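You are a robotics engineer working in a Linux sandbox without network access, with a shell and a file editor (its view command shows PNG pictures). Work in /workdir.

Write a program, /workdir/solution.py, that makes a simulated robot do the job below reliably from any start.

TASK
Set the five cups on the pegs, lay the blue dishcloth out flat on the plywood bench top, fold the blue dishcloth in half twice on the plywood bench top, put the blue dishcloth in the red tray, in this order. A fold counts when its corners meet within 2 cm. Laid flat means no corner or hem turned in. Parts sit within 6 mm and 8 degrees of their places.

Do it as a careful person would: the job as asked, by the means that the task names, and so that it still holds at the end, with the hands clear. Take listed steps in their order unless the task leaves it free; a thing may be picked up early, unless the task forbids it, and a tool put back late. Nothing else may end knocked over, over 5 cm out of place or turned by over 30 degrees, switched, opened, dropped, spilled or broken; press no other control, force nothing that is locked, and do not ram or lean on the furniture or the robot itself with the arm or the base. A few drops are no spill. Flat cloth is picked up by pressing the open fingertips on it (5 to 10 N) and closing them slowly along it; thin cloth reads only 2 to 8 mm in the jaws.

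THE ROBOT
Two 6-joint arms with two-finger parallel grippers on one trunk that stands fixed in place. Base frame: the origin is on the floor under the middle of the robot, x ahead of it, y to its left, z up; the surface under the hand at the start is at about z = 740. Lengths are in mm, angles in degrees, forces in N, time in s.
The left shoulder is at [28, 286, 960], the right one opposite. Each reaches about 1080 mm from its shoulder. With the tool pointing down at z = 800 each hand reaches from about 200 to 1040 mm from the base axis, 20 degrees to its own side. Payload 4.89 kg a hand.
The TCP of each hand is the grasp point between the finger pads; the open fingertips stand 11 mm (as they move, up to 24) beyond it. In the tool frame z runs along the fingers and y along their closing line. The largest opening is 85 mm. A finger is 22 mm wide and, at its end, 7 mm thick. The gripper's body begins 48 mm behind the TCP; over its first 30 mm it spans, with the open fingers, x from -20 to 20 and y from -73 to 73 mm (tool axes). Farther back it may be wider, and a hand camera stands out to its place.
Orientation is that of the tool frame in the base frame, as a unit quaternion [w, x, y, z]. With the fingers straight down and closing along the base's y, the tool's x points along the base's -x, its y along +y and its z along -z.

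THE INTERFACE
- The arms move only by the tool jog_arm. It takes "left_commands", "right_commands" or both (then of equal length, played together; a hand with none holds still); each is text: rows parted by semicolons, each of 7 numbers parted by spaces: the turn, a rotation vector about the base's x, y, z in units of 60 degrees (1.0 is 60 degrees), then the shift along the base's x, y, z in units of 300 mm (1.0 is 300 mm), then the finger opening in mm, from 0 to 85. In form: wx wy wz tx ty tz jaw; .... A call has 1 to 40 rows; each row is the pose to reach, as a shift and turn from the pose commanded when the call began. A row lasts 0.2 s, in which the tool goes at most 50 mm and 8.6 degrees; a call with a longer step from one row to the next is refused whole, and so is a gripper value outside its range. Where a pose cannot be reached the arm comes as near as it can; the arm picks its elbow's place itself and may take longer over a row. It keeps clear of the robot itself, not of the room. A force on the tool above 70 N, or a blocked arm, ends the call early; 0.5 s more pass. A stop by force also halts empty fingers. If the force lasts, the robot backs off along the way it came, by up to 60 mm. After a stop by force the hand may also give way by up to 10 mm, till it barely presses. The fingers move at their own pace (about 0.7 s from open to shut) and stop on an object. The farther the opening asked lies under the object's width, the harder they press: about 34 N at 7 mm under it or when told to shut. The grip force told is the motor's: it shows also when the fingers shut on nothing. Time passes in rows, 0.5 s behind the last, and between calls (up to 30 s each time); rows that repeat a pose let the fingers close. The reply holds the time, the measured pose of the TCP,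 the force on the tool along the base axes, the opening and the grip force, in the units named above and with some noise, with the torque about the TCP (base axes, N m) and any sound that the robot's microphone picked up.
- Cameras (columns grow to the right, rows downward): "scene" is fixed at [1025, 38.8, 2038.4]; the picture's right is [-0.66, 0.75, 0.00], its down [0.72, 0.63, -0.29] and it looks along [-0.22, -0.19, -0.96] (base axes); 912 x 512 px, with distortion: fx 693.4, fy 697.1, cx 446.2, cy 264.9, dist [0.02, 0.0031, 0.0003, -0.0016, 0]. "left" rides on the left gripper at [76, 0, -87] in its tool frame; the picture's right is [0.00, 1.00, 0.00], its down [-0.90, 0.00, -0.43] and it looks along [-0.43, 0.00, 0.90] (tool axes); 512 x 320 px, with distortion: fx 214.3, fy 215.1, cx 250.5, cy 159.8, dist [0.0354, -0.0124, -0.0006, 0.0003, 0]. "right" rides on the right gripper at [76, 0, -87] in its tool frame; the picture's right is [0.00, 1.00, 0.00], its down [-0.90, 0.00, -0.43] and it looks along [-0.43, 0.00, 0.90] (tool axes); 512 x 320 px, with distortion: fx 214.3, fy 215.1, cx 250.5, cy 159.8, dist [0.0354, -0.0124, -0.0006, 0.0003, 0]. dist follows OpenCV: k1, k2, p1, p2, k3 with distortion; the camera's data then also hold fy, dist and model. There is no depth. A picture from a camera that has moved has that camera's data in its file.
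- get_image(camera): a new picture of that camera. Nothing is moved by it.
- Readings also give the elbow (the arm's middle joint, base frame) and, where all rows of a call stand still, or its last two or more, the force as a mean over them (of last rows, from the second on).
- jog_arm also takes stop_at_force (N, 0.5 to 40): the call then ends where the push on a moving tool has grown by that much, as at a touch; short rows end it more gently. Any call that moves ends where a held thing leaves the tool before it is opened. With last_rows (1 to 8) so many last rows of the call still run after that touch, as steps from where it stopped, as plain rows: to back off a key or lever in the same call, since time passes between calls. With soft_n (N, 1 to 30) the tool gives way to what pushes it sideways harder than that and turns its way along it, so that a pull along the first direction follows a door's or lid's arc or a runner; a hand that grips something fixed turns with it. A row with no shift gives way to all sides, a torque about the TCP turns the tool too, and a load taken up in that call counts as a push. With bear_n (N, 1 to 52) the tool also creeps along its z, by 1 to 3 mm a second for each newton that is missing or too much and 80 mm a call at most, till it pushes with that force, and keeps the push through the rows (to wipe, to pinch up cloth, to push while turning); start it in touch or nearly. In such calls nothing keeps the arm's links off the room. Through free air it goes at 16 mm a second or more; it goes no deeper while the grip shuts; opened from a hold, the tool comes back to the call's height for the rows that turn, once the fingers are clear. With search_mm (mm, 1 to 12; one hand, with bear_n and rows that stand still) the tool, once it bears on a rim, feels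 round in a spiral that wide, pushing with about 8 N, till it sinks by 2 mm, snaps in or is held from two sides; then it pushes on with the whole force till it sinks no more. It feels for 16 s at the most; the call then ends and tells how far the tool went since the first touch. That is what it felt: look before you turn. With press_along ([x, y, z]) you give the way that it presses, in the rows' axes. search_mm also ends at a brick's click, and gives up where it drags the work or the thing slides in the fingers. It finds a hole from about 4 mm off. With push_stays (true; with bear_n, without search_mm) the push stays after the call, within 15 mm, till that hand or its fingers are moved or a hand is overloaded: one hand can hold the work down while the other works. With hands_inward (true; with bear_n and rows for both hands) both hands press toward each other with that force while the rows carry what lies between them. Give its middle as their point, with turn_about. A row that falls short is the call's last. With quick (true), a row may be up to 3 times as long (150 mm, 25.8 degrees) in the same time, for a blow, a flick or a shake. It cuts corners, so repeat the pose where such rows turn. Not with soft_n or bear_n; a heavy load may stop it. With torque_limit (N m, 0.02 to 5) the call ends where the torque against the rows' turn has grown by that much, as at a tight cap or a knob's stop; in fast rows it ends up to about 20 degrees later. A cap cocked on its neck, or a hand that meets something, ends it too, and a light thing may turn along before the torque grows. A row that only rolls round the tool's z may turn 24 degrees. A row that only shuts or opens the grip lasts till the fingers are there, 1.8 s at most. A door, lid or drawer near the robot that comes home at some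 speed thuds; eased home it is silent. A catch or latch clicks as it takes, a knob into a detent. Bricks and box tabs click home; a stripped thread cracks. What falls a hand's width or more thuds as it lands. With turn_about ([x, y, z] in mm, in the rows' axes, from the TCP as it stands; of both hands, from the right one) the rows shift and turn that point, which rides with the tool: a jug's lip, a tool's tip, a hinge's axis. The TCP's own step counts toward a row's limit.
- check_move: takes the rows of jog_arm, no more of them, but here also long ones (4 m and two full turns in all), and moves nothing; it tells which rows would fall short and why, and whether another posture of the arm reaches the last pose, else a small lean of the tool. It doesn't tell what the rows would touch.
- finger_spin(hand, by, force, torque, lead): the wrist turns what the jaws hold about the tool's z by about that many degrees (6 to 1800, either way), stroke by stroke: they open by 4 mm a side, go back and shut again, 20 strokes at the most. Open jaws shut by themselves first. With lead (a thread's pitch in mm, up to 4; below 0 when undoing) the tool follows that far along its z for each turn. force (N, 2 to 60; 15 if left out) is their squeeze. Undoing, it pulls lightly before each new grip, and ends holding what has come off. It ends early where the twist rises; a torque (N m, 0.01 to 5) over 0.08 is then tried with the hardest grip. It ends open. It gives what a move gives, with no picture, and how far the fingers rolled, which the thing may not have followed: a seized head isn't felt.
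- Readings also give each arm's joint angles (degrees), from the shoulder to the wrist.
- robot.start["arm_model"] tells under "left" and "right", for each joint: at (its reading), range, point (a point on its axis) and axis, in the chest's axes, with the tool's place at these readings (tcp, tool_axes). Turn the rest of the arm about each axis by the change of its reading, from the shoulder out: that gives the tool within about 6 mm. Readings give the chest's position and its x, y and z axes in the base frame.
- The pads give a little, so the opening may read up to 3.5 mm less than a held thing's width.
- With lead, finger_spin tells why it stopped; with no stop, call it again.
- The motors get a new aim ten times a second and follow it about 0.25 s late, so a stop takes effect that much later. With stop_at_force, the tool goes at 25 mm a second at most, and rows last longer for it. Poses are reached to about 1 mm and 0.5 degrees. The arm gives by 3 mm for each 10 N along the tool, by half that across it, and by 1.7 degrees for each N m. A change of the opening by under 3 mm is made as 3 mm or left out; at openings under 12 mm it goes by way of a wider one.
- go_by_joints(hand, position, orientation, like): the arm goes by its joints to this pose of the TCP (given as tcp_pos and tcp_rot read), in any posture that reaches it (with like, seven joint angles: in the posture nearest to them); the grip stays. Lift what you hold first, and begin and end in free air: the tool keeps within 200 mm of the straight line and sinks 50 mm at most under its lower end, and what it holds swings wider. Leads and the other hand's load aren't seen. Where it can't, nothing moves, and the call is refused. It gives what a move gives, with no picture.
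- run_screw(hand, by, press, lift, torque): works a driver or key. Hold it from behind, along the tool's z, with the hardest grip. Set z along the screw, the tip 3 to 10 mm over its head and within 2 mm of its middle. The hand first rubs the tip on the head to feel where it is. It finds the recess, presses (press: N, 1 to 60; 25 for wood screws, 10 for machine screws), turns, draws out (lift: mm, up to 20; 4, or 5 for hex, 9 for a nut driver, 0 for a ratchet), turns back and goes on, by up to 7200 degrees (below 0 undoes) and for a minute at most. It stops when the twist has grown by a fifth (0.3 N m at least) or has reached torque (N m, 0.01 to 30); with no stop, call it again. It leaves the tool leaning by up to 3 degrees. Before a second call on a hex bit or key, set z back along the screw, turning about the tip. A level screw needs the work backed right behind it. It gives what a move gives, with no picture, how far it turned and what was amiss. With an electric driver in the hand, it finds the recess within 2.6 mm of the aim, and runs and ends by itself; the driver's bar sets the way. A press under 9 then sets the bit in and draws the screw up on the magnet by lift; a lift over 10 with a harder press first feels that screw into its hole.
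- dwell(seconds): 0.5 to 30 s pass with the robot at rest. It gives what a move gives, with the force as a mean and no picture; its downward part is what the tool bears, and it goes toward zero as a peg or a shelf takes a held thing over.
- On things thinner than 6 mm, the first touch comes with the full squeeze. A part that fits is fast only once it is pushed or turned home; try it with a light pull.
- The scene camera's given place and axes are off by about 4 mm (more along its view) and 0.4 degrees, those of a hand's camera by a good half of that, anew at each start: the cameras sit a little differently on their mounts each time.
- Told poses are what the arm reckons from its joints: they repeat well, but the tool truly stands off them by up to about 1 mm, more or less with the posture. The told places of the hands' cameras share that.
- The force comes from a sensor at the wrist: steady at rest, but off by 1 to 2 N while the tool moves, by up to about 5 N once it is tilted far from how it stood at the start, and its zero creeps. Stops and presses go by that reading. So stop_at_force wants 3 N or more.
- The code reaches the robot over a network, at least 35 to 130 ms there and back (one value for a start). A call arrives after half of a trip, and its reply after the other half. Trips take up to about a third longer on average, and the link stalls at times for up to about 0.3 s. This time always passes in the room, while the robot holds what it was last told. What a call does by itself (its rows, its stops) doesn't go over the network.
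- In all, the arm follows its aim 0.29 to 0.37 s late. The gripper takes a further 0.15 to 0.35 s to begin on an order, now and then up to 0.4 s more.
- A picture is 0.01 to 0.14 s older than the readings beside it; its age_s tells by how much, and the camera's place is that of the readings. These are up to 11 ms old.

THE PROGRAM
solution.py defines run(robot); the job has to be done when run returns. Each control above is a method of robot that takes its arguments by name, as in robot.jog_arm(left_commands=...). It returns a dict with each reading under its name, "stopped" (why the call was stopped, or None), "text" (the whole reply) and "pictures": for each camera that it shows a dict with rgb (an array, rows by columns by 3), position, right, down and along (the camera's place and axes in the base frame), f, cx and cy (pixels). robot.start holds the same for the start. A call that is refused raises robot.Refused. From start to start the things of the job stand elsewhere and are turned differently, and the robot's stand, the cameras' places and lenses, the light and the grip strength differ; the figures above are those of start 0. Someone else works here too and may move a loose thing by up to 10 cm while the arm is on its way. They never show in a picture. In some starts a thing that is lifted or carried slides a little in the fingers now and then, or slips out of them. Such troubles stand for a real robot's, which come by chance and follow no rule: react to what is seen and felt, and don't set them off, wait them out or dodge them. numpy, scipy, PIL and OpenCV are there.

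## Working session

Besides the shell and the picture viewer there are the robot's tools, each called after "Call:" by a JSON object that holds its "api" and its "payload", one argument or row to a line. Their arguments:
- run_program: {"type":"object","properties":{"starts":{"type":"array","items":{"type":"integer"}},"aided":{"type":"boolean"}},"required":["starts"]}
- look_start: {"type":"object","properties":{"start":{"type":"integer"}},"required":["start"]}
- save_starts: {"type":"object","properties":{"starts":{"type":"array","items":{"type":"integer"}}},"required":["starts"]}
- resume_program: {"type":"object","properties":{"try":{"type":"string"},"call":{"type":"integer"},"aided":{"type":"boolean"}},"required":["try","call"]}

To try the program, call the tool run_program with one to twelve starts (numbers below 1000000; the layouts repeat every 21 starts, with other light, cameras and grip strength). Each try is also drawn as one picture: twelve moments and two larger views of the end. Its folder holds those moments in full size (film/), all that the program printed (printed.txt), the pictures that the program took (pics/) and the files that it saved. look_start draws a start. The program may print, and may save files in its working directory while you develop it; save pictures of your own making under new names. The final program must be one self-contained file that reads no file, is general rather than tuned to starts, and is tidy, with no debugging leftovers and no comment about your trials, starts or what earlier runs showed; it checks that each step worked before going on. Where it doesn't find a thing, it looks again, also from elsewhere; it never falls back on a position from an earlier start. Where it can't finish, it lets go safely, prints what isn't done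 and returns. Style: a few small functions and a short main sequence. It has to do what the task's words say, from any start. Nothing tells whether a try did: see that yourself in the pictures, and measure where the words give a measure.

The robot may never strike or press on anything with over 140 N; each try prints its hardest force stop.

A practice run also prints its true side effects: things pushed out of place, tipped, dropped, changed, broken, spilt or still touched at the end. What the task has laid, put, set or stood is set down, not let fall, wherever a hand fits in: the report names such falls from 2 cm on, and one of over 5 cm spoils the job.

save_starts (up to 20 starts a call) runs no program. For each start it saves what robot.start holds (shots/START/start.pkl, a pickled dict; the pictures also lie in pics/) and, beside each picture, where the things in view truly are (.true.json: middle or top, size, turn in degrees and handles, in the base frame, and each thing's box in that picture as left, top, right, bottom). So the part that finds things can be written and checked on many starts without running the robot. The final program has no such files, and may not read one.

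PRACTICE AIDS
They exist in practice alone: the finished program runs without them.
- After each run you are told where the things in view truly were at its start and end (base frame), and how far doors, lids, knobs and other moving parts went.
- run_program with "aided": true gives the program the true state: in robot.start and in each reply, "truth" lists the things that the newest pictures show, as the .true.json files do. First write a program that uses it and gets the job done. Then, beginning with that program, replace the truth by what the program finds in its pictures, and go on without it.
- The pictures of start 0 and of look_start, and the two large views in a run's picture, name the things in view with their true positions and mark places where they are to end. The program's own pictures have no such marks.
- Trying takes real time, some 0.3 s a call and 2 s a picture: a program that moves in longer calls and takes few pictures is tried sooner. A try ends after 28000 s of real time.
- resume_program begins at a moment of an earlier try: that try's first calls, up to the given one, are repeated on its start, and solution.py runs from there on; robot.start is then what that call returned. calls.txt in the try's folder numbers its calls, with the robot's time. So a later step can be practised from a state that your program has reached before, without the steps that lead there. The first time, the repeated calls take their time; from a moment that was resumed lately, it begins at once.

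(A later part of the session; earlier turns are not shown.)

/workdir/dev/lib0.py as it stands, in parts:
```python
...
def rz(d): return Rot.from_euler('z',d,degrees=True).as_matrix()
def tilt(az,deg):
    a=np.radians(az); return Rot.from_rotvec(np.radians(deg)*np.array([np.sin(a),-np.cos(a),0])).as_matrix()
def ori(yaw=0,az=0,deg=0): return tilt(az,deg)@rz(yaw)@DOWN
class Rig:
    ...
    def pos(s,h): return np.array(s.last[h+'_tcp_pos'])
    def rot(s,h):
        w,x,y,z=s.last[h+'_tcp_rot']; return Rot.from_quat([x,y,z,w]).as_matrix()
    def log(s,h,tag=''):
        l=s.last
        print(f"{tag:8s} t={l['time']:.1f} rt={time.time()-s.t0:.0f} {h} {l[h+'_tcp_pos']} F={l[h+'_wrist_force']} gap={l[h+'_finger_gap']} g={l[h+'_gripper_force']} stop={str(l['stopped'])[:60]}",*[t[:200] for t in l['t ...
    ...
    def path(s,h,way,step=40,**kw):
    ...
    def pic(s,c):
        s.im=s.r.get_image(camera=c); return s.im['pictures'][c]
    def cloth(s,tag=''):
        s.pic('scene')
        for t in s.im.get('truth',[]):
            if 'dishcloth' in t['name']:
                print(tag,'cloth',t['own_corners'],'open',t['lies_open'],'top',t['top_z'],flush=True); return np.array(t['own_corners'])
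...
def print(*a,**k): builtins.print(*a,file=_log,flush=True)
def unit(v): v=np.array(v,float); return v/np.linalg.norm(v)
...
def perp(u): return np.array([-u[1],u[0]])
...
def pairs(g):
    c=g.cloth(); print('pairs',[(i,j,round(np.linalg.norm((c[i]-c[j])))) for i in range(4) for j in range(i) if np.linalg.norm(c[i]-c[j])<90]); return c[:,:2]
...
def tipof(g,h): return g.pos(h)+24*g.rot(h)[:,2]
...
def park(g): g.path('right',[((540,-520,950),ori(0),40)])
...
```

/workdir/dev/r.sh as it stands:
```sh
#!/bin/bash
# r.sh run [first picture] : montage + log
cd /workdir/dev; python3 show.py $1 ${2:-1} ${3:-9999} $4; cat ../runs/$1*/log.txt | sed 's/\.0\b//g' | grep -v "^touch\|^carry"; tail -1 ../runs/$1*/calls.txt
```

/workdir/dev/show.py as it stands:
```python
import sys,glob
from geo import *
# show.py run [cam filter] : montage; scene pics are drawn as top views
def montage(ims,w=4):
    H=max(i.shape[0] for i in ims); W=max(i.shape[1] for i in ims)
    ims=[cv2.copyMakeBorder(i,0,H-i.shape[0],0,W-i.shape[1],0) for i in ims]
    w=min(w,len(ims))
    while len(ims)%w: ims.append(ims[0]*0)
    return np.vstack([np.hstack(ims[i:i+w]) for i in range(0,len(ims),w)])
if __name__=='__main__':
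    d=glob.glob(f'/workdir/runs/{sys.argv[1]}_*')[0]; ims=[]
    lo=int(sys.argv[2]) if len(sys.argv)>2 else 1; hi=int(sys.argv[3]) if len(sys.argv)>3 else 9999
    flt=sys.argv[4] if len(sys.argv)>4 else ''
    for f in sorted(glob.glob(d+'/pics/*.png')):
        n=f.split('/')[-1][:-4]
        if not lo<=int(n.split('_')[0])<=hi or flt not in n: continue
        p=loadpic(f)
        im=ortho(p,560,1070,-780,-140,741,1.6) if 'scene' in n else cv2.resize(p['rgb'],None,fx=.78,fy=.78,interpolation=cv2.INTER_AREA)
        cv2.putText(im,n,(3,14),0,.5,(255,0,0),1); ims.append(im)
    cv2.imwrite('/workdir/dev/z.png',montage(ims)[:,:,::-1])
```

View /workdir/dev/z.png

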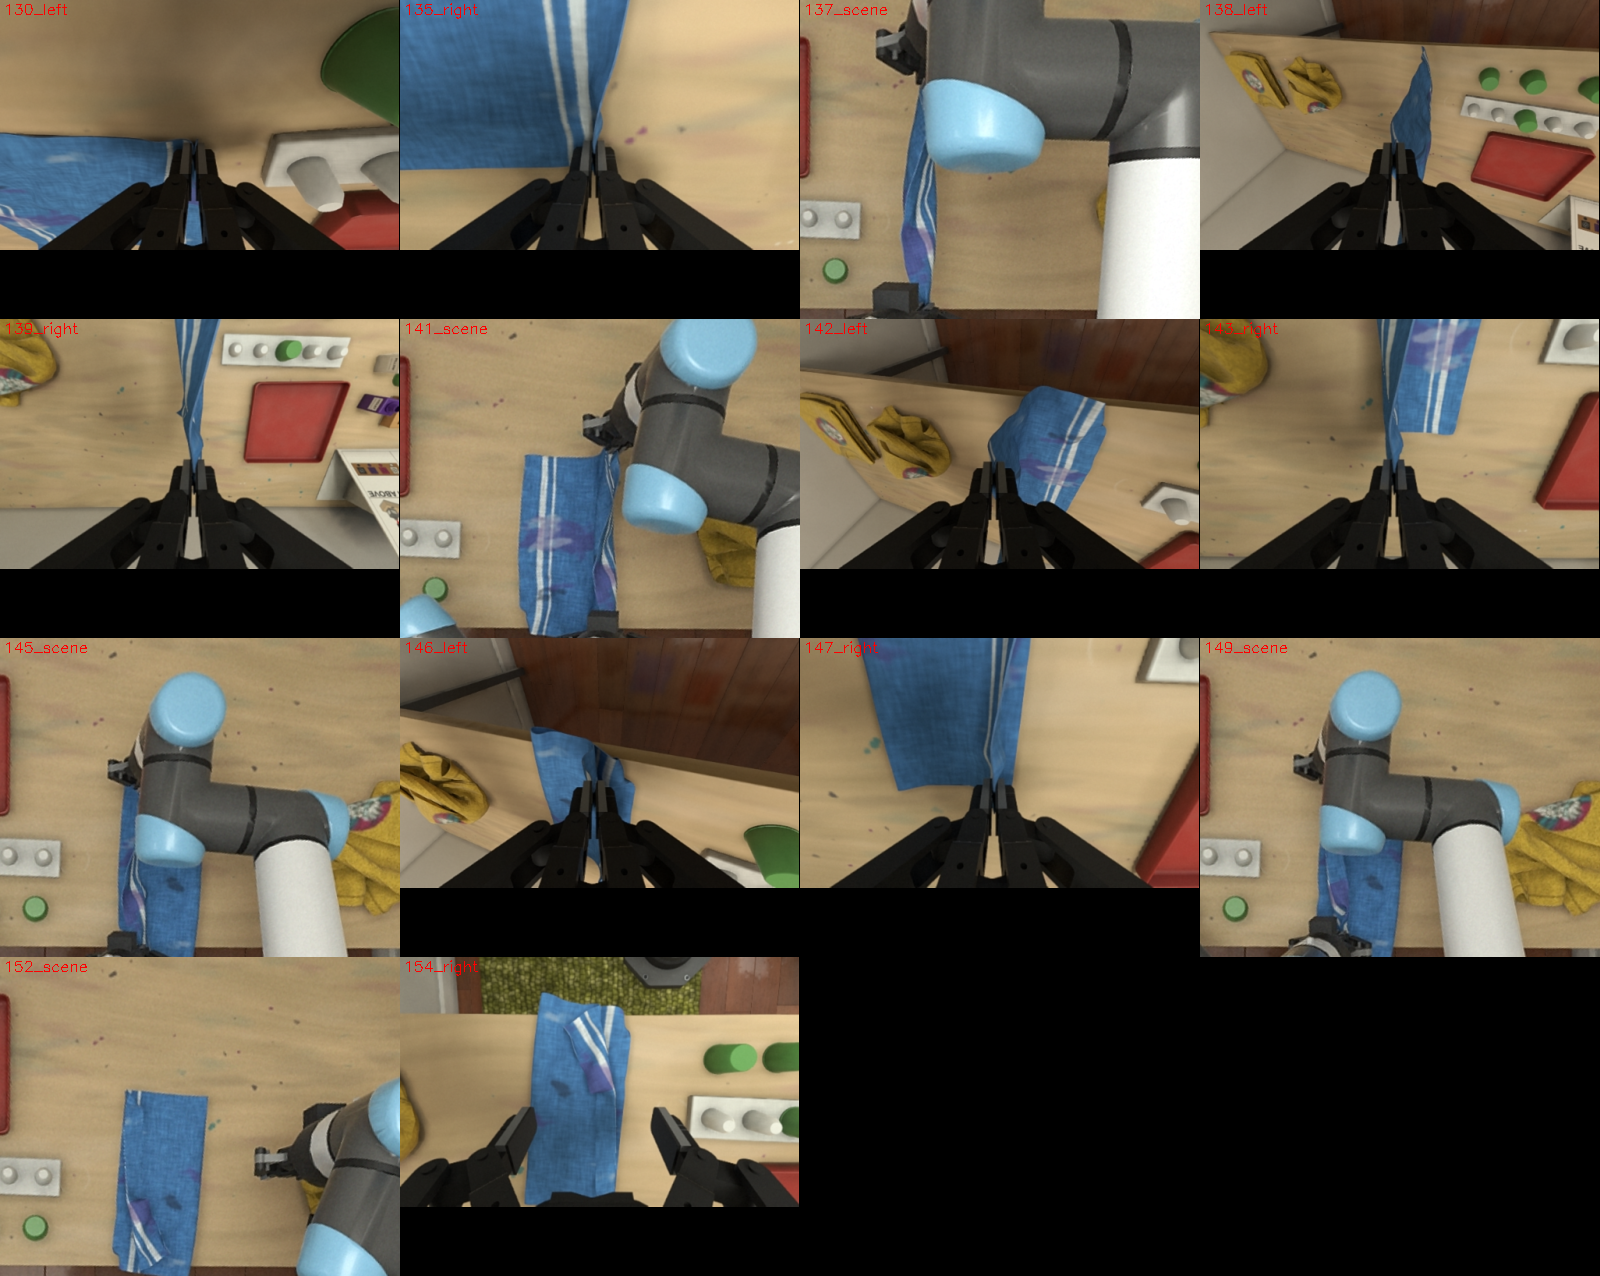

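```bash
cd /workdir/dev; cat >> lib0.py <<'E'
def slide(g,h,poses,w=70,f=4,step=12):
    xy,yaw=poses[0]
    g.path(h,[((*xy,820),ori(yaw),w),((*xy,775),ori(yaw),w,15)])
    g.path(h,[((*xy,750),None,w,4)],stop_at_force=3); z=g.pos(h)[2]; g.log(h,'touch')
    g.path(h,[(None,None,w)]*2+[((*xy,z),ori(yaw),w,step) for xy,yaw in poses[1:]],bear_n=f); g.log(h,'slid')
    p=g.pos(h); g.path(h,[(p+[0,0,60],None,w)])
E
cat > e20.py <<'E'
def run(robot):
    g=Rig(robot); c=g.cloth()[:,:2]
    h='right'; u=unit(c[0]-c[1]); v=np.array([u[1],-u[0]])
    a=(c[1]+c[2])/2+70*v+35*u; o=a+185*u
    slide(g,h,[(o+rz(t)[:2,:2]@(a-o),t-90) for t in range(0,91,5)]); park(g); c=pairs(g)
    n=(c[0]+c[3])/2; u=unit((c[1]+c[2])/2-n); a=n+45*u+70*perp(u); b=np.array([583-25+45,a[1]])
    slide(g,h,[(a,0),(b,0)]); g.path(h,[((700,-520,950),ori(0),40)]); c=pairs(g)
    g.path('right',[((660,-380,870),ori(0,180,20),85)]); g.pic('right')
E
cat lib0.py e20.py > ../solution.py
```

```text
(no output)
```

Call:
{"api": "resume_program", "payload": {
  "try": "014_start14",
  "call": 116,
  "aided": true
}}

```text
start 14: the program ran to its end; ended at 321 s after 15 calls; force stops 0; side effects: none; picture: runs/027_start14/film.png
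truly, at the start (base frame, mm): cup drainer middle [723.0, -99.0, 761.0], turned -92.0 degrees; green dosing cup middle [780.0, 202.0, 760.0], turned -180.0 degrees; green dosing cup middle [640.0, -15.0, 760.0], turned 157.0 degrees; green dosing cup middle [636.0, -117.0, 760.0], turned 170.0 degrees; green dosing cup middle [638.0, -197.0, 760.0], turned -165.0 degrees; green dosing cup middle [663.0, -283.0, 760.0], turned -143.0 degrees; blue dishcloth middle [929.0, -295.0, 758.0], its own corners [[879.0, -240.0, 741.0], [873.0, -370.0, 742.0], [950.0, -396.0, 741.0], [980.0, -167.0, 741.0]], 34% lying open; plywood bench top top [888.0, -286.0, 740.0], turned -90.0 degrees; cloth tray top [896.0, -45.0, 744.0], turned -90.0 degrees; white squeeze bottle middle [748.0, 140.0, 778.0], turned -82.0 degrees; purple tip cap middle [663.0, 237.0, 748.0], turned -180.0 degrees; pink nozzle middle [728.0, 227.0, 757.0], turned -180.0 degrees; purple squeeze bottle middle [838.0, 140.0, 778.0], turned -101.0 degrees; black tip cap middle [663.0, 292.0, 748.0], turned -180.0 degrees; white nozzle middle [728.0, 289.0, 757.0], turned 180.0 degrees; white tip cap middle [663.0, 347.0, 748.0], turned -180.0 degrees
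truly, at the end (base frame, mm): cup drainer middle [723.0, -99.0, 761.0], turned -92.0 degrees; green dosing cup middle [780.0, 202.0, 760.0], turned -180.0 degrees; green dosing cup middle [640.0, -15.0, 760.0], turned 157.0 degrees; green dosing cup middle [636.0, -117.0, 760.0], turned 170.0 degrees; green dosing cup middle [638.0, -197.0, 760.0], turned -165.0 degrees; green dosing cup middle [723.0, -98.0, 772.0], turned -142.0 degrees; blue dishcloth middle [703.0, -391.0, 743.0], its own corners [[553.0, -436.0, 735.0], [843.0, -479.0, 741.0], [848.0, -462.0, 741.0], [554.0, -441.0, 737.0]], 50% lying open; plywood bench top top [888.0, -286.0, 740.0], turned -90.0 degrees; cloth tray top [896.0, -45.0, 744.0], turned -90.0 degrees; white squeeze bottle middle [748.0, 140.0, 778.0], turned -82.0 degrees; purple tip cap middle [663.0, 237.0, 748.0], turned -180.0 degrees; pink nozzle middle [728.0, 227.0, 757.0], turned -180.0 degrees; black tip cap middle [663.0, 292.0, 748.0], turned -180.0 degrees; white nozzle middle [728.0, 289.0, 757.0], turned 180.0 degrees; purple squeeze bottle middle [838.0, 140.0, 778.0], turned -101.0 degrees; white tip cap middle [663.0, 347.0, 748.0], turned -180.0 degrees
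```

```bash
cd /workdir/dev; ./r.sh 027 125 | grep -v "^two.*None$"
```

```text
 cloth [[613, -295, 742], [595, -590, 741], [605, -592, 741], [602, -301, 748]] open 0.48 top 758
slid     t=305.9 rt=21 right [867.9, -386.7, 757.9] F=[-0.1, -1.6, 3.7] gap=70.4 g=1.3 stop=None
 cloth [[601, -429, 742], [894, -475, 741], [899, -456, 741], [604, -441, 746]] open 0.49 top 758
pairs [(2, 1, 20), (3, 0, 13)]
slid     t=316.3 rt=31 right [603.6, -370.2, 757.8] F=[1.3, -0.1, 2.8] gap=70.4 g=0.7 stop=None
 cloth [[553, -436, 735], [843, -479, 741], [848, -462, 741], [554, -441, 737]] open 0.5 top 758
pairs [(2, 1, 18), (3, 0, 5)]
131 321.1 s get_image
```

View /workdir/dev/z.png

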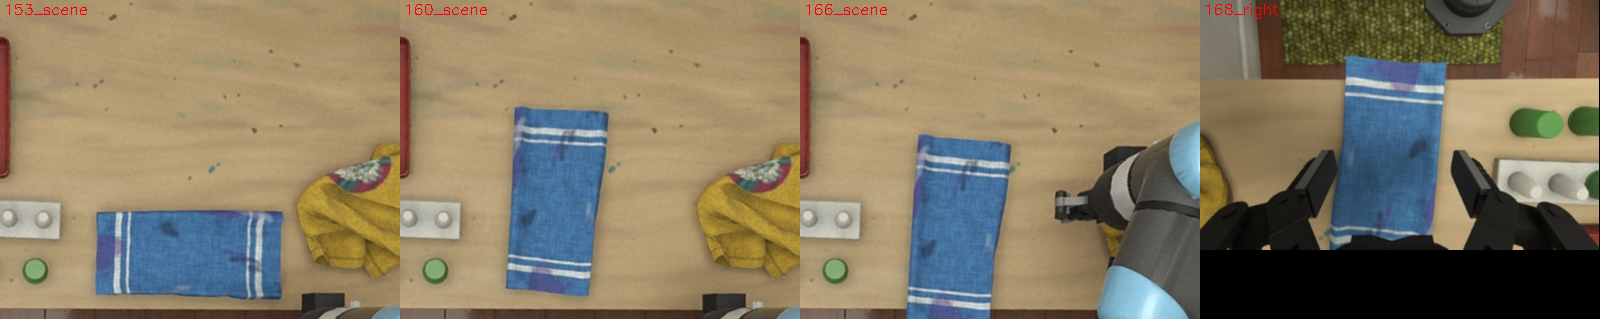

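```bash
cd /workdir/dev; cat >> lib0.py <<'E'
def T(tip,R,j=0,*a): return (np.array(tip,float)-24*R[:,2],R,j,*a)
E
cat > e21.py <<'E'
def run(robot):
    g=Rig(robot); c=g.cloth()[:,:2]; h='right'
    n=(c[0]+c[3])/2; u=unit((c[1]+c[2])/2-n); v=perp(u); az=np.degrees(np.arctan2(u[1],u[0]))
    def R(t): return tilt(az,t)@ori(az-90)
    a=n+SIDE*v; a=a+u*(575-a[0])/u[0]; depth=(a-n)@u
    g.path(h,[T((*(a-45*u),830),R(40),40),T((*(a-45*u),740),R(58),40),T((*a,739),R(58),40,12)]); g.log(h); g.pic(h)
    g.path(h,[T((*a,742),R(58),20),T((*a,743),R(58),0),T((*a,743),R(58),0)]); g.path(h,[(None,None,0)]*2); g.log(h); g.pic(h)
    a=a-PULL*u
    g.path(h,[T((*a,765),R(50),0,15)]); g.log(h); c=g.cloth('pulled')[:,:2]
    b=(c[1]+c[2])/2+SIDE*v-(depth+BACK)*u
    way=[]
    for k in range(2,21):
        th=np.pi*k/20; s=(1-np.cos(th))/2
        way.append(T((*(a+(b-a)*s),741+APEX*np.sin(th)+ZE*s),R(max(-TE,min(50,90-np.degrees(th))))))
    g.path(h,way[:10]); g.cloth('apex'); g.pic(h); g.path(h,way[10:]); g.log(h); g.pic(h); pairs(g)
    t=tipof(g,h); z=g.rot(h)[:,2]
    g.path(h,[T(t,R(-TE),18)]*3+[T(t+[*(30*u),4],R(-TE),18,10),T(t+[*(50*u),60],R(-20),18),T((700,-520,930),R(0),40)]); c=pairs(g)
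    g.path('right',[((690,-400,870),ori(0,180,20),85)]); g.pic('right')
E
(cat lib0.py; echo "SIDE=58;PULL=85;BACK=5;APEX=112;ZE=16;TE=45"; cat e21.py) > ../solution.py
```

```text
(no output)
```

Call:
{"api": "resume_program", "payload": {
  "try": "027_start14",
  "call": 129,
  "aided": true
}}

```text
start 14: the program ran to its end; ended at 338 s after 18 calls; force stops 0; side effects: none; picture: runs/028_start14/film.png
truly, at the start (base frame, mm): cup drainer middle [723.0, -99.0, 761.0], turned -92.0 degrees; green dosing cup middle [780.0, 202.0, 760.0], turned -180.0 degrees; green dosing cup middle [640.0, -15.0, 760.0], turned 157.0 degrees; green dosing cup middle [636.0, -117.0, 760.0], turned 170.0 degrees; green dosing cup middle [638.0, -197.0, 760.0], turned -165.0 degrees; green dosing cup middle [663.0, -283.0, 760.0], turned -143.0 degrees; blue dishcloth middle [929.0, -295.0, 758.0], its own corners [[879.0, -240.0, 741.0], [873.0, -370.0, 742.0], [950.0, -396.0, 741.0], [980.0, -167.0, 741.0]], 34% lying open; plywood bench top top [888.0, -286.0, 740.0], turned -90.0 degrees; cloth tray top [896.0, -45.0, 744.0], turned -90.0 degrees; white squeeze bottle middle [748.0, 140.0, 778.0], turned -82.0 degrees; purple tip cap middle [663.0, 237.0, 748.0], turned -180.0 degrees; pink nozzle middle [728.0, 227.0, 757.0], turned -180.0 degrees; purple squeeze bottle middle [838.0, 140.0, 778.0], turned -101.0 degrees; black tip cap middle [663.0, 292.0, 748.0], turned -180.0 degrees; white nozzle middle [728.0, 289.0, 757.0], turned 180.0 degrees; white tip cap middle [663.0, 347.0, 748.0], turned -180.0 degrees
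truly, at the end (base frame, mm): cup drainer middle [723.0, -99.0, 761.0], turned -92.0 degrees; green dosing cup middle [780.0, 202.0, 760.0], turned -180.0 degrees; green dosing cup middle [640.0, -15.0, 760.0], turned 157.0 degrees; green dosing cup middle [636.0, -117.0, 760.0], turned 170.0 degrees; green dosing cup middle [638.0, -197.0, 760.0], turned -165.0 degrees; green dosing cup middle [723.0, -98.0, 772.0], turned -142.0 degrees; blue dishcloth middle [715.0, -395.0, 749.0], its own corners [[807.0, -416.0, 755.0], [797.0, -471.0, 742.0], [804.0, -455.0, 741.0], [661.0, -469.0, 741.0]], 32% lying open; plywood bench top top [888.0, -286.0, 740.0], turned -90.0 degrees; cloth tray top [896.0, -45.0, 744.0], turned -90.0 degrees; white squeeze bottle middle [748.0, 140.0, 778.0], turned -82.0 degrees; purple tip cap middle [663.0, 237.0, 748.0], turned -180.0 degrees; pink nozzle middle [728.0, 227.0, 757.0], turned -180.0 degrees; black tip cap middle [663.0, 292.0, 748.0], turned -180.0 degrees; yellow t-shirt middle [744.0, -735.0, 764.0], its own corners (two of the hem, then the upper outer ends) [[737.0, -705.0, 741.0], [725.0, -727.0, 741.0], [768.0, -784.0, 741.0], [664.0, -718.0, 747.0]], the middle of its top edge [805.0, -734.0, 750.0], 23% lying open; white nozzle middle [728.0, 289.0, 757.0], turned 180.0 degrees; purple squeeze bottle middle [838.0, 140.0, 778.0], turned -101.0 degrees
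```

```bash
cd /workdir/dev; ./r.sh 028 168 | grep -v "^two.*None$"
```

```text
 cloth [[553, -436, 735], [843, -479, 741], [848, -462, 741], [554, -441, 737]] open 0.5 top 758
         t=323.3 rt=3 right [511.5, -375, 770.1] F=[-1.2, -1.1, 1.3] gap=40 g=0 stop=None right hand out of reach, approached as far as the arm can: row 17 (row 17: the arm would meet the robot's body; short by 17 mm and 3 degrees)
         t=325.9 rt=7 right [554.8, -379.9, 756.5] F=[-1.4, -0.7, 4] gap=1.5 g=38.2 stop=None
         t=327.4 rt=11 right [509.4, -375.6, 767.9] F=[-1, -1.1, 1.1] gap=1.5 g=37.4 stop=None right hand out of reach, approached as far as the arm can: row 4 (row 4: the arm would meet the robot's body; short by 11 mm and 1 degrees)
pulled cloth [[505, -430, 731], [797, -473, 741], [804, -455, 741], [548, -434, 682]] open 0.49 top 766
apex cloth [[505, -430, 731], [797, -473, 741], [804, -455, 741], [552, -434, 680]] open 0.49 top 766
         t=332.7 rt=25 right [779.8, -403, 831.6] F=[1.3, 0.2, -0.9] gap=1.5 g=37.6 stop=None right hand out of reach, approached as far as the arm can: row 18 (row 18: joint 3 at its end (1 is at the shoulder); short by 10 mm and 0 degrees)
 cloth [[800, -447, 789], [797, -471, 742], [804, -455, 741], [662, -467, 741]] open 0.31 top 828
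pairs [(1, 0, 53), (2, 0, 49), (2, 1, 17)]
 cloth [[802, -429, 771], [797, -471, 742], [804, -455, 741], [662, -469, 741]] open 0.32 top 813
pairs [(1, 0, 51), (2, 0, 40), (2, 1, 17)]
147 337.8 s get_image
```

View /workdir/dev/z.png

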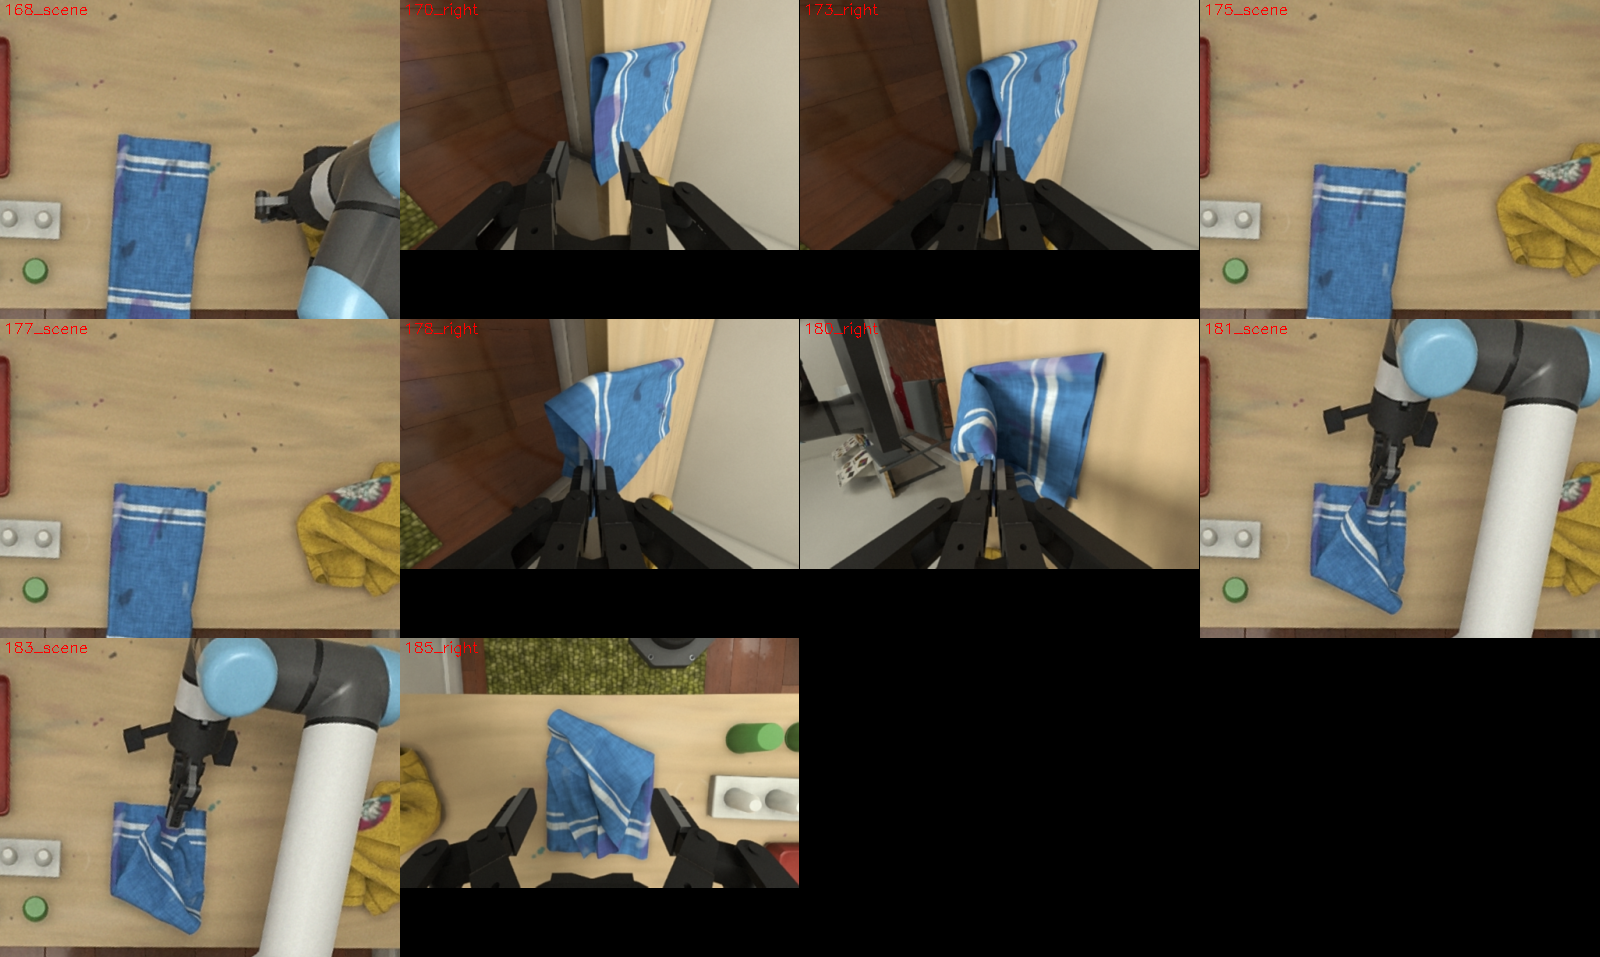

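```bash
cd /workdir/dev; cat > e22.py <<'E'
import re
def ok(g,h,way):
    p0,R0=g.pos(h),g.rot(h)
    txt=';'.join(' '.join(f'{v:.5f}' for v in (*(Rot.from_matrix(R@R0.T).as_rotvec(degrees=True)/60),*((p-p0)/300),40)) for p,R,*_ in way)
    t=g.r.check_move(**{h+'_commands':txt})['text']
    return None if 'every row' in t else t
def run(robot):
    g=Rig(robot)
    for h,ys,azs in (('right',(-380,-480,-590,-680),(-50,-25,0,25,50)),('left',(-300,-400,-500),(-60,-40,-20,0))):
        for y in ys:
            out=[]
            for az in azs:
                yaw=az+(90 if az<0 else -90)
                ts=list(range(35,95,5))
                t=ok(g,h,[T((545,y,800),tilt(az,30)@ori(yaw))]+[T((545,y,738),tilt(az,k)@ori(yaw)) for k in ts])
                if t is None: out.append(f'{az}:all')
                else:
                    rows=[int(v) for v in re.findall(r'\d+',t.split('(')[0])]
                    out.append(f"{az}:{[k for i,k in enumerate(ts) if i+2 not in rows][:1]}-{[k for i,k in enumerate(ts) if i+2 not in rows][-1:]} {t.split('(')[1][7:40].split(';')[0][-12:]}")
            print(h,y,out)
E
cat lib0.py e22.py > ../solution.py
```

```text
(no output)
```

Call:
{"api": "resume_program", "payload": {
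  "try": "027_start14",
  "call": 129
}}

```text
start 14: the program ran to its end; ended at 321 s after 32 calls; force stops 0; side effects: none; picture: runs/029_start14/film.png
truly, at the start (base frame, mm): cup drainer middle [723.0, -99.0, 761.0], turned -92.0 degrees; green dosing cup middle [780.0, 202.0, 760.0], turned -180.0 degrees; green dosing cup middle [640.0, -15.0, 760.0], turned 157.0 degrees; green dosing cup middle [636.0, -117.0, 760.0], turned 170.0 degrees; green dosing cup middle [638.0, -197.0, 760.0], turned -165.0 degrees; green dosing cup middle [663.0, -283.0, 760.0], turned -143.0 degrees; blue dishcloth middle [929.0, -295.0, 758.0], its own corners [[879.0, -240.0, 741.0], [873.0, -370.0, 742.0], [950.0, -396.0, 741.0], [980.0, -167.0, 741.0]], 34% lying open; plywood bench top top [888.0, -286.0, 740.0], turned -90.0 degrees; cloth tray top [896.0, -45.0, 744.0], turned -90.0 degrees; white squeeze bottle middle [748.0, 140.0, 778.0], turned -82.0 degrees; purple tip cap middle [663.0, 237.0, 748.0], turned -180.0 degrees; pink nozzle middle [728.0, 227.0, 757.0], turned -180.0 degrees; purple squeeze bottle middle [838.0, 140.0, 778.0], turned -101.0 degrees; black tip cap middle [663.0, 292.0, 748.0], turned -180.0 degrees; white nozzle middle [728.0, 289.0, 757.0], turned 180.0 degrees; white tip cap middle [663.0, 347.0, 748.0], turned -180.0 degrees
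truly, at the end (base frame, mm): cup drainer middle [723.0, -99.0, 761.0], turned -92.0 degrees; green dosing cup middle [780.0, 202.0, 760.0], turned -180.0 degrees; green dosing cup middle [640.0, -15.0, 760.0], turned 157.0 degrees; green dosing cup middle [636.0, -117.0, 760.0], turned 170.0 degrees; green dosing cup middle [638.0, -197.0, 760.0], turned -165.0 degrees; green dosing cup middle [723.0, -98.0, 772.0], turned -142.0 degrees; blue dishcloth middle [703.0, -391.0, 743.0], its own corners [[553.0, -436.0, 735.0], [843.0, -479.0, 741.0], [848.0, -462.0, 741.0], [554.0, -441.0, 737.0]], 50% lying open; plywood bench top top [888.0, -286.0, 740.0], turned -90.0 degrees; cloth tray top [896.0, -45.0, 744.0], turned -90.0 degrees; yellow t-shirt middle [744.0, -735.0, 764.0], its own corners (two of the hem, then the upper outer ends) [[737.0, -705.0, 741.0], [725.0, -727.0, 741.0], [768.0, -784.0, 741.0], [664.0, -718.0, 747.0]], the middle of its top edge [805.0, -734.0, 750.0], 23% lying open; white squeeze bottle middle [748.0, 140.0, 778.0], turned -82.0 degrees; purple tip cap middle [663.0, 237.0, 748.0], turned -180.0 degrees; pink nozzle middle [728.0, 227.0, 757.0], turned -180.0 degrees; black tip cap middle [663.0, 292.0, 748.0], turned -180.0 degrees; white nozzle middle [728.0, 289.0, 757.0], turned 180.0 degrees; purple squeeze bottle middle [838.0, 140.0, 778.0], turned -101.0 degrees
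```

```bash
cd /workdir/runs; cat 029*/log.txt
```

```text
right -380 ["-50:[35]-[85] he robot's b", '-25:[35]-[70]  at its end ', "0:[35]-[55] e robot's bo", "25:[35]-[55] e robot's bo", '50:all']
right -480 ['-50:[35]-[80]  at its end ', '-25:[35]-[60]  at its end ', "0:[35]-[50] e robot's bo", "25:[35]-[55] e robot's bo", '50:all']
right -590 ['-50:[35]-[75]  at its end ', "-25:[35]-[55] e robot's bo", "0:[35]-[50] e robot's bo", '25:all', '50:all']
right -680 ['-50:[35]-[75]  at its end ', "-25:[35]-[65] e robot's bo", '0:[35]-[85]  at its end ', '25:all', '50:all']
left -300 ['-60:all', '-40:all', '-20:all', '0:all']
left -400 ['-60:all', '-40:all', "-20:[35]-[85] he robot's b", '0:[35]-[75] is stretched']
left -500 ["-60:[35]-[85] he robot's b", '-40:[35]-[75]  at its end ', '-20:[]-[]  at its end ', '0:[]-[]  at its end ']
```

```bash
cd /workdir/dev; cat > e21.py <<'E'
def run(robot):
    g=Rig(robot); c=g.cloth()[:,:2]; h='right'
    n=(c[0]+c[3])/2; u=unit((c[1]+c[2])/2-n); v=perp(u); az=np.degrees(np.arctan2(u[1],u[0]))
    def R(t,d=0): return tilt(az+d,t)@ori(az+d-90)
    a=n+SIDE*v; a=a+u*(577-a[0])/u[0]; depth=(a-n)@u; Q=R(56,-12)
    g.path(h,[T((*(a-30*u),830),R(35,-12),54),T((*(a-28*u),770),R(48,-12),54),T((*(a-22*u),737),Q,54),T((*(a+12*u),737),Q,54,12)]); g.log(h); g.pic(h)
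    g.path(h,[T((*(a+12*u),740),Q,40),T((*(a+6*u),743),Q,24),T((*a,744),Q,12),T((*a,744),Q,0),T((*a,744),Q,0)]); g.path(h,[(None,None,0)]*2); g.log(h); g.pic(h)
    a=a-PULL*u
    g.path(h,[T((*a,770),R(35),0,15)]); g.log(h); c=g.cloth('pulled')[:,:2]
    b=(c[1]+c[2])/2+SIDE*v-(depth+BACK)*u
    way=[]
    for k in range(2,21):
        th=np.pi*k/20; s=(1-np.cos(th))/2
        way.append(T((*(a+(b-a)*s),741+APEX*np.sin(th)+ZE*s),R(max(-TE,min(35,90-np.degrees(th))))))
    g.path(h,way[:10]); g.cloth('apex'); g.pic(h); g.path(h,way[10:]); g.log(h); g.pic(h); pairs(g)
    t=tipof(g,h); z=g.rot(h)[:,2]
    g.path(h,[T(t,R(-TE),18)]*3+[T(t+[*(30*u),4],R(-TE+10),18,10),T(t+[*(40*u),60],R(-10),18),T((700,-600,930),R(0),40)]); c=pairs(g)
    g.path('right',[((690,-400,870),ori(0,180,20),85)]); g.pic('right')
E
(cat lib0.py; echo "SIDE=58;PULL=70;BACK=5;APEX=112;ZE=16;TE=38"; cat e21.py) > ../solution.py
```

```text
(no output)
```

Call:
{"api": "resume_program", "payload": {
  "try": "027_start14",
  "call": 129,
  "aided": true
}}

```text
start 14: the program ran to its end; ended at 344 s after 18 calls; force stops 0; side effects: none; picture: runs/030_start14/film.png
truly, at the start (base frame, mm): cup drainer middle [723.0, -99.0, 761.0], turned -92.0 degrees; green dosing cup middle [780.0, 202.0, 760.0], turned -180.0 degrees; green dosing cup middle [640.0, -15.0, 760.0], turned 157.0 degrees; green dosing cup middle [636.0, -117.0, 760.0], turned 170.0 degrees; green dosing cup middle [638.0, -197.0, 760.0], turned -165.0 degrees; green dosing cup middle [663.0, -283.0, 760.0], turned -143.0 degrees; blue dishcloth middle [929.0, -295.0, 758.0], its own corners [[879.0, -240.0, 741.0], [873.0, -370.0, 742.0], [950.0, -396.0, 741.0], [980.0, -167.0, 741.0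]], 34% lying open; plywood bench top top [888.0, -286.0, 740.0], turned -90.0 degrees; cloth tray top [896.0, -45.0, 744.0], turned -90.0 degrees; white squeeze bottle middle [748.0, 140.0, 778.0], turned -82.0 degrees; purple tip cap middle [663.0, 237.0, 748.0], turned -180.0 degrees; pink nozzle middle [728.0, 227.0, 757.0], turned -180.0 degrees; purple squeeze bottle middle [838.0, 140.0, 778.0], turned -101.0 degrees; black tip cap middle [663.0, 292.0, 748.0], turned -180.0 degrees; white nozzle middle [728.0, 289.0, 757.0], turned 180.0 degrees; white tip cap middle [663.0, 347.0, 748.0], turned -180.0 degrees
truly, at the end (base frame, mm): cup drainer middle [723.0, -99.0, 761.0], turned -92.0 degrees; green dosing cup middle [780.0, 202.0, 760.0], turned -180.0 degrees; green dosing cup middle [640.0, -15.0, 760.0], turned 157.0 degrees; green dosing cup middle [636.0, -117.0, 760.0], turned 170.0 degrees; green dosing cup middle [638.0, -197.0, 760.0], turned -165.0 degrees; green dosing cup middle [723.0, -98.0, 772.0], turned -142.0 degrees; blue dishcloth middle [712.0, -379.0, 747.0], its own corners [[792.0, -450.0, 749.0], [767.0, -461.0, 741.0], [772.0, -439.0, 741.0], [774.0, -442.0, 748.0]], 27% lying open; plywood bench top top [888.0, -286.0, 740.0], turned -90.0 degrees; cloth tray top [896.0, -45.0, 744.0], turned -90.0 degrees; white squeeze bottle middle [748.0, 140.0, 778.0], turned -82.0 degrees; purple tip cap middle [663.0, 237.0, 748.0], turned -180.0 degrees; pink nozzle middle [728.0, 227.0, 757.0], turned -180.0 degrees; black tip cap middle [663.0, 292.0, 748.0], turned -180.0 degrees; yellow t-shirt middle [744.0, -735.0, 764.0], its own corners (two of the hem, then the upper outer ends) [[737.0, -705.0, 741.0], [725.0, -727.0,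 741.0], [768.0, -784.0, 741.0], [664.0, -718.0, 747.0]], the middle of its top edge [805.0, -734.0, 750.0], 23% lying open; white nozzle middle [728.0, 289.0, 757.0], turned 180.0 degrees; purple squeeze bottle middle [838.0, 140.0, 778.0], turned -101.0 degrees
```

```bash
cd /workdir/dev; ./r.sh 030 169 | grep -v "^two.*None$"
```

```text
 cloth [[553, -436, 735], [843, -479, 741], [848, -462, 741], [554, -441, 737]] open 0.5 top 758
         t=324.3 rt=4 right [570.6, -377.1, 750.1] F=[-1.9, -1.4, 1.1] gap=54.1 g=0 stop=None
         t=327.4 rt=11 right [558.5, -376.4, 758.8] F=[-0.7, -2.1, 4.7] gap=2.4 g=38.1 stop=None
         t=329.2 rt=15 right [492.7, -374, 788] F=[-0.4, -0.7, 0.6] gap=2.4 g=38.2 stop=None
pulled cloth [[478, -417, 755], [769, -456, 741], [774, -438, 741], [480, -426, 750]] open 0.48 top 797
apex cloth [[633, -433, 867], [767, -456, 741], [772, -439, 741], [634, -440, 863]] open 0.28 top 896
         t=336.2 rt=35 right [770.2, -388.7, 776.2] F=[0.9, 0.4, -0.4] gap=2.4 g=37.8 stop=None
 cloth [[791, -447, 754], [767, -461, 741], [772, -439, 741], [761, -436, 769]] open 0.26 top 782
pairs [(1, 0, 31), (2, 0, 24), (2, 1, 23), (3, 0, 35), (3, 1, 38), (3, 2, 30)]
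 cloth [[792, -450, 749], [767, -461, 741], [772, -439, 741], [774, -442, 748]] open 0.27 top 764
pairs [(1, 0, 28), (2, 0, 24), (2, 1, 23), (3, 0, 20), (3, 1, 21), (3, 2, 8)]
147 343.8 s get_image
```

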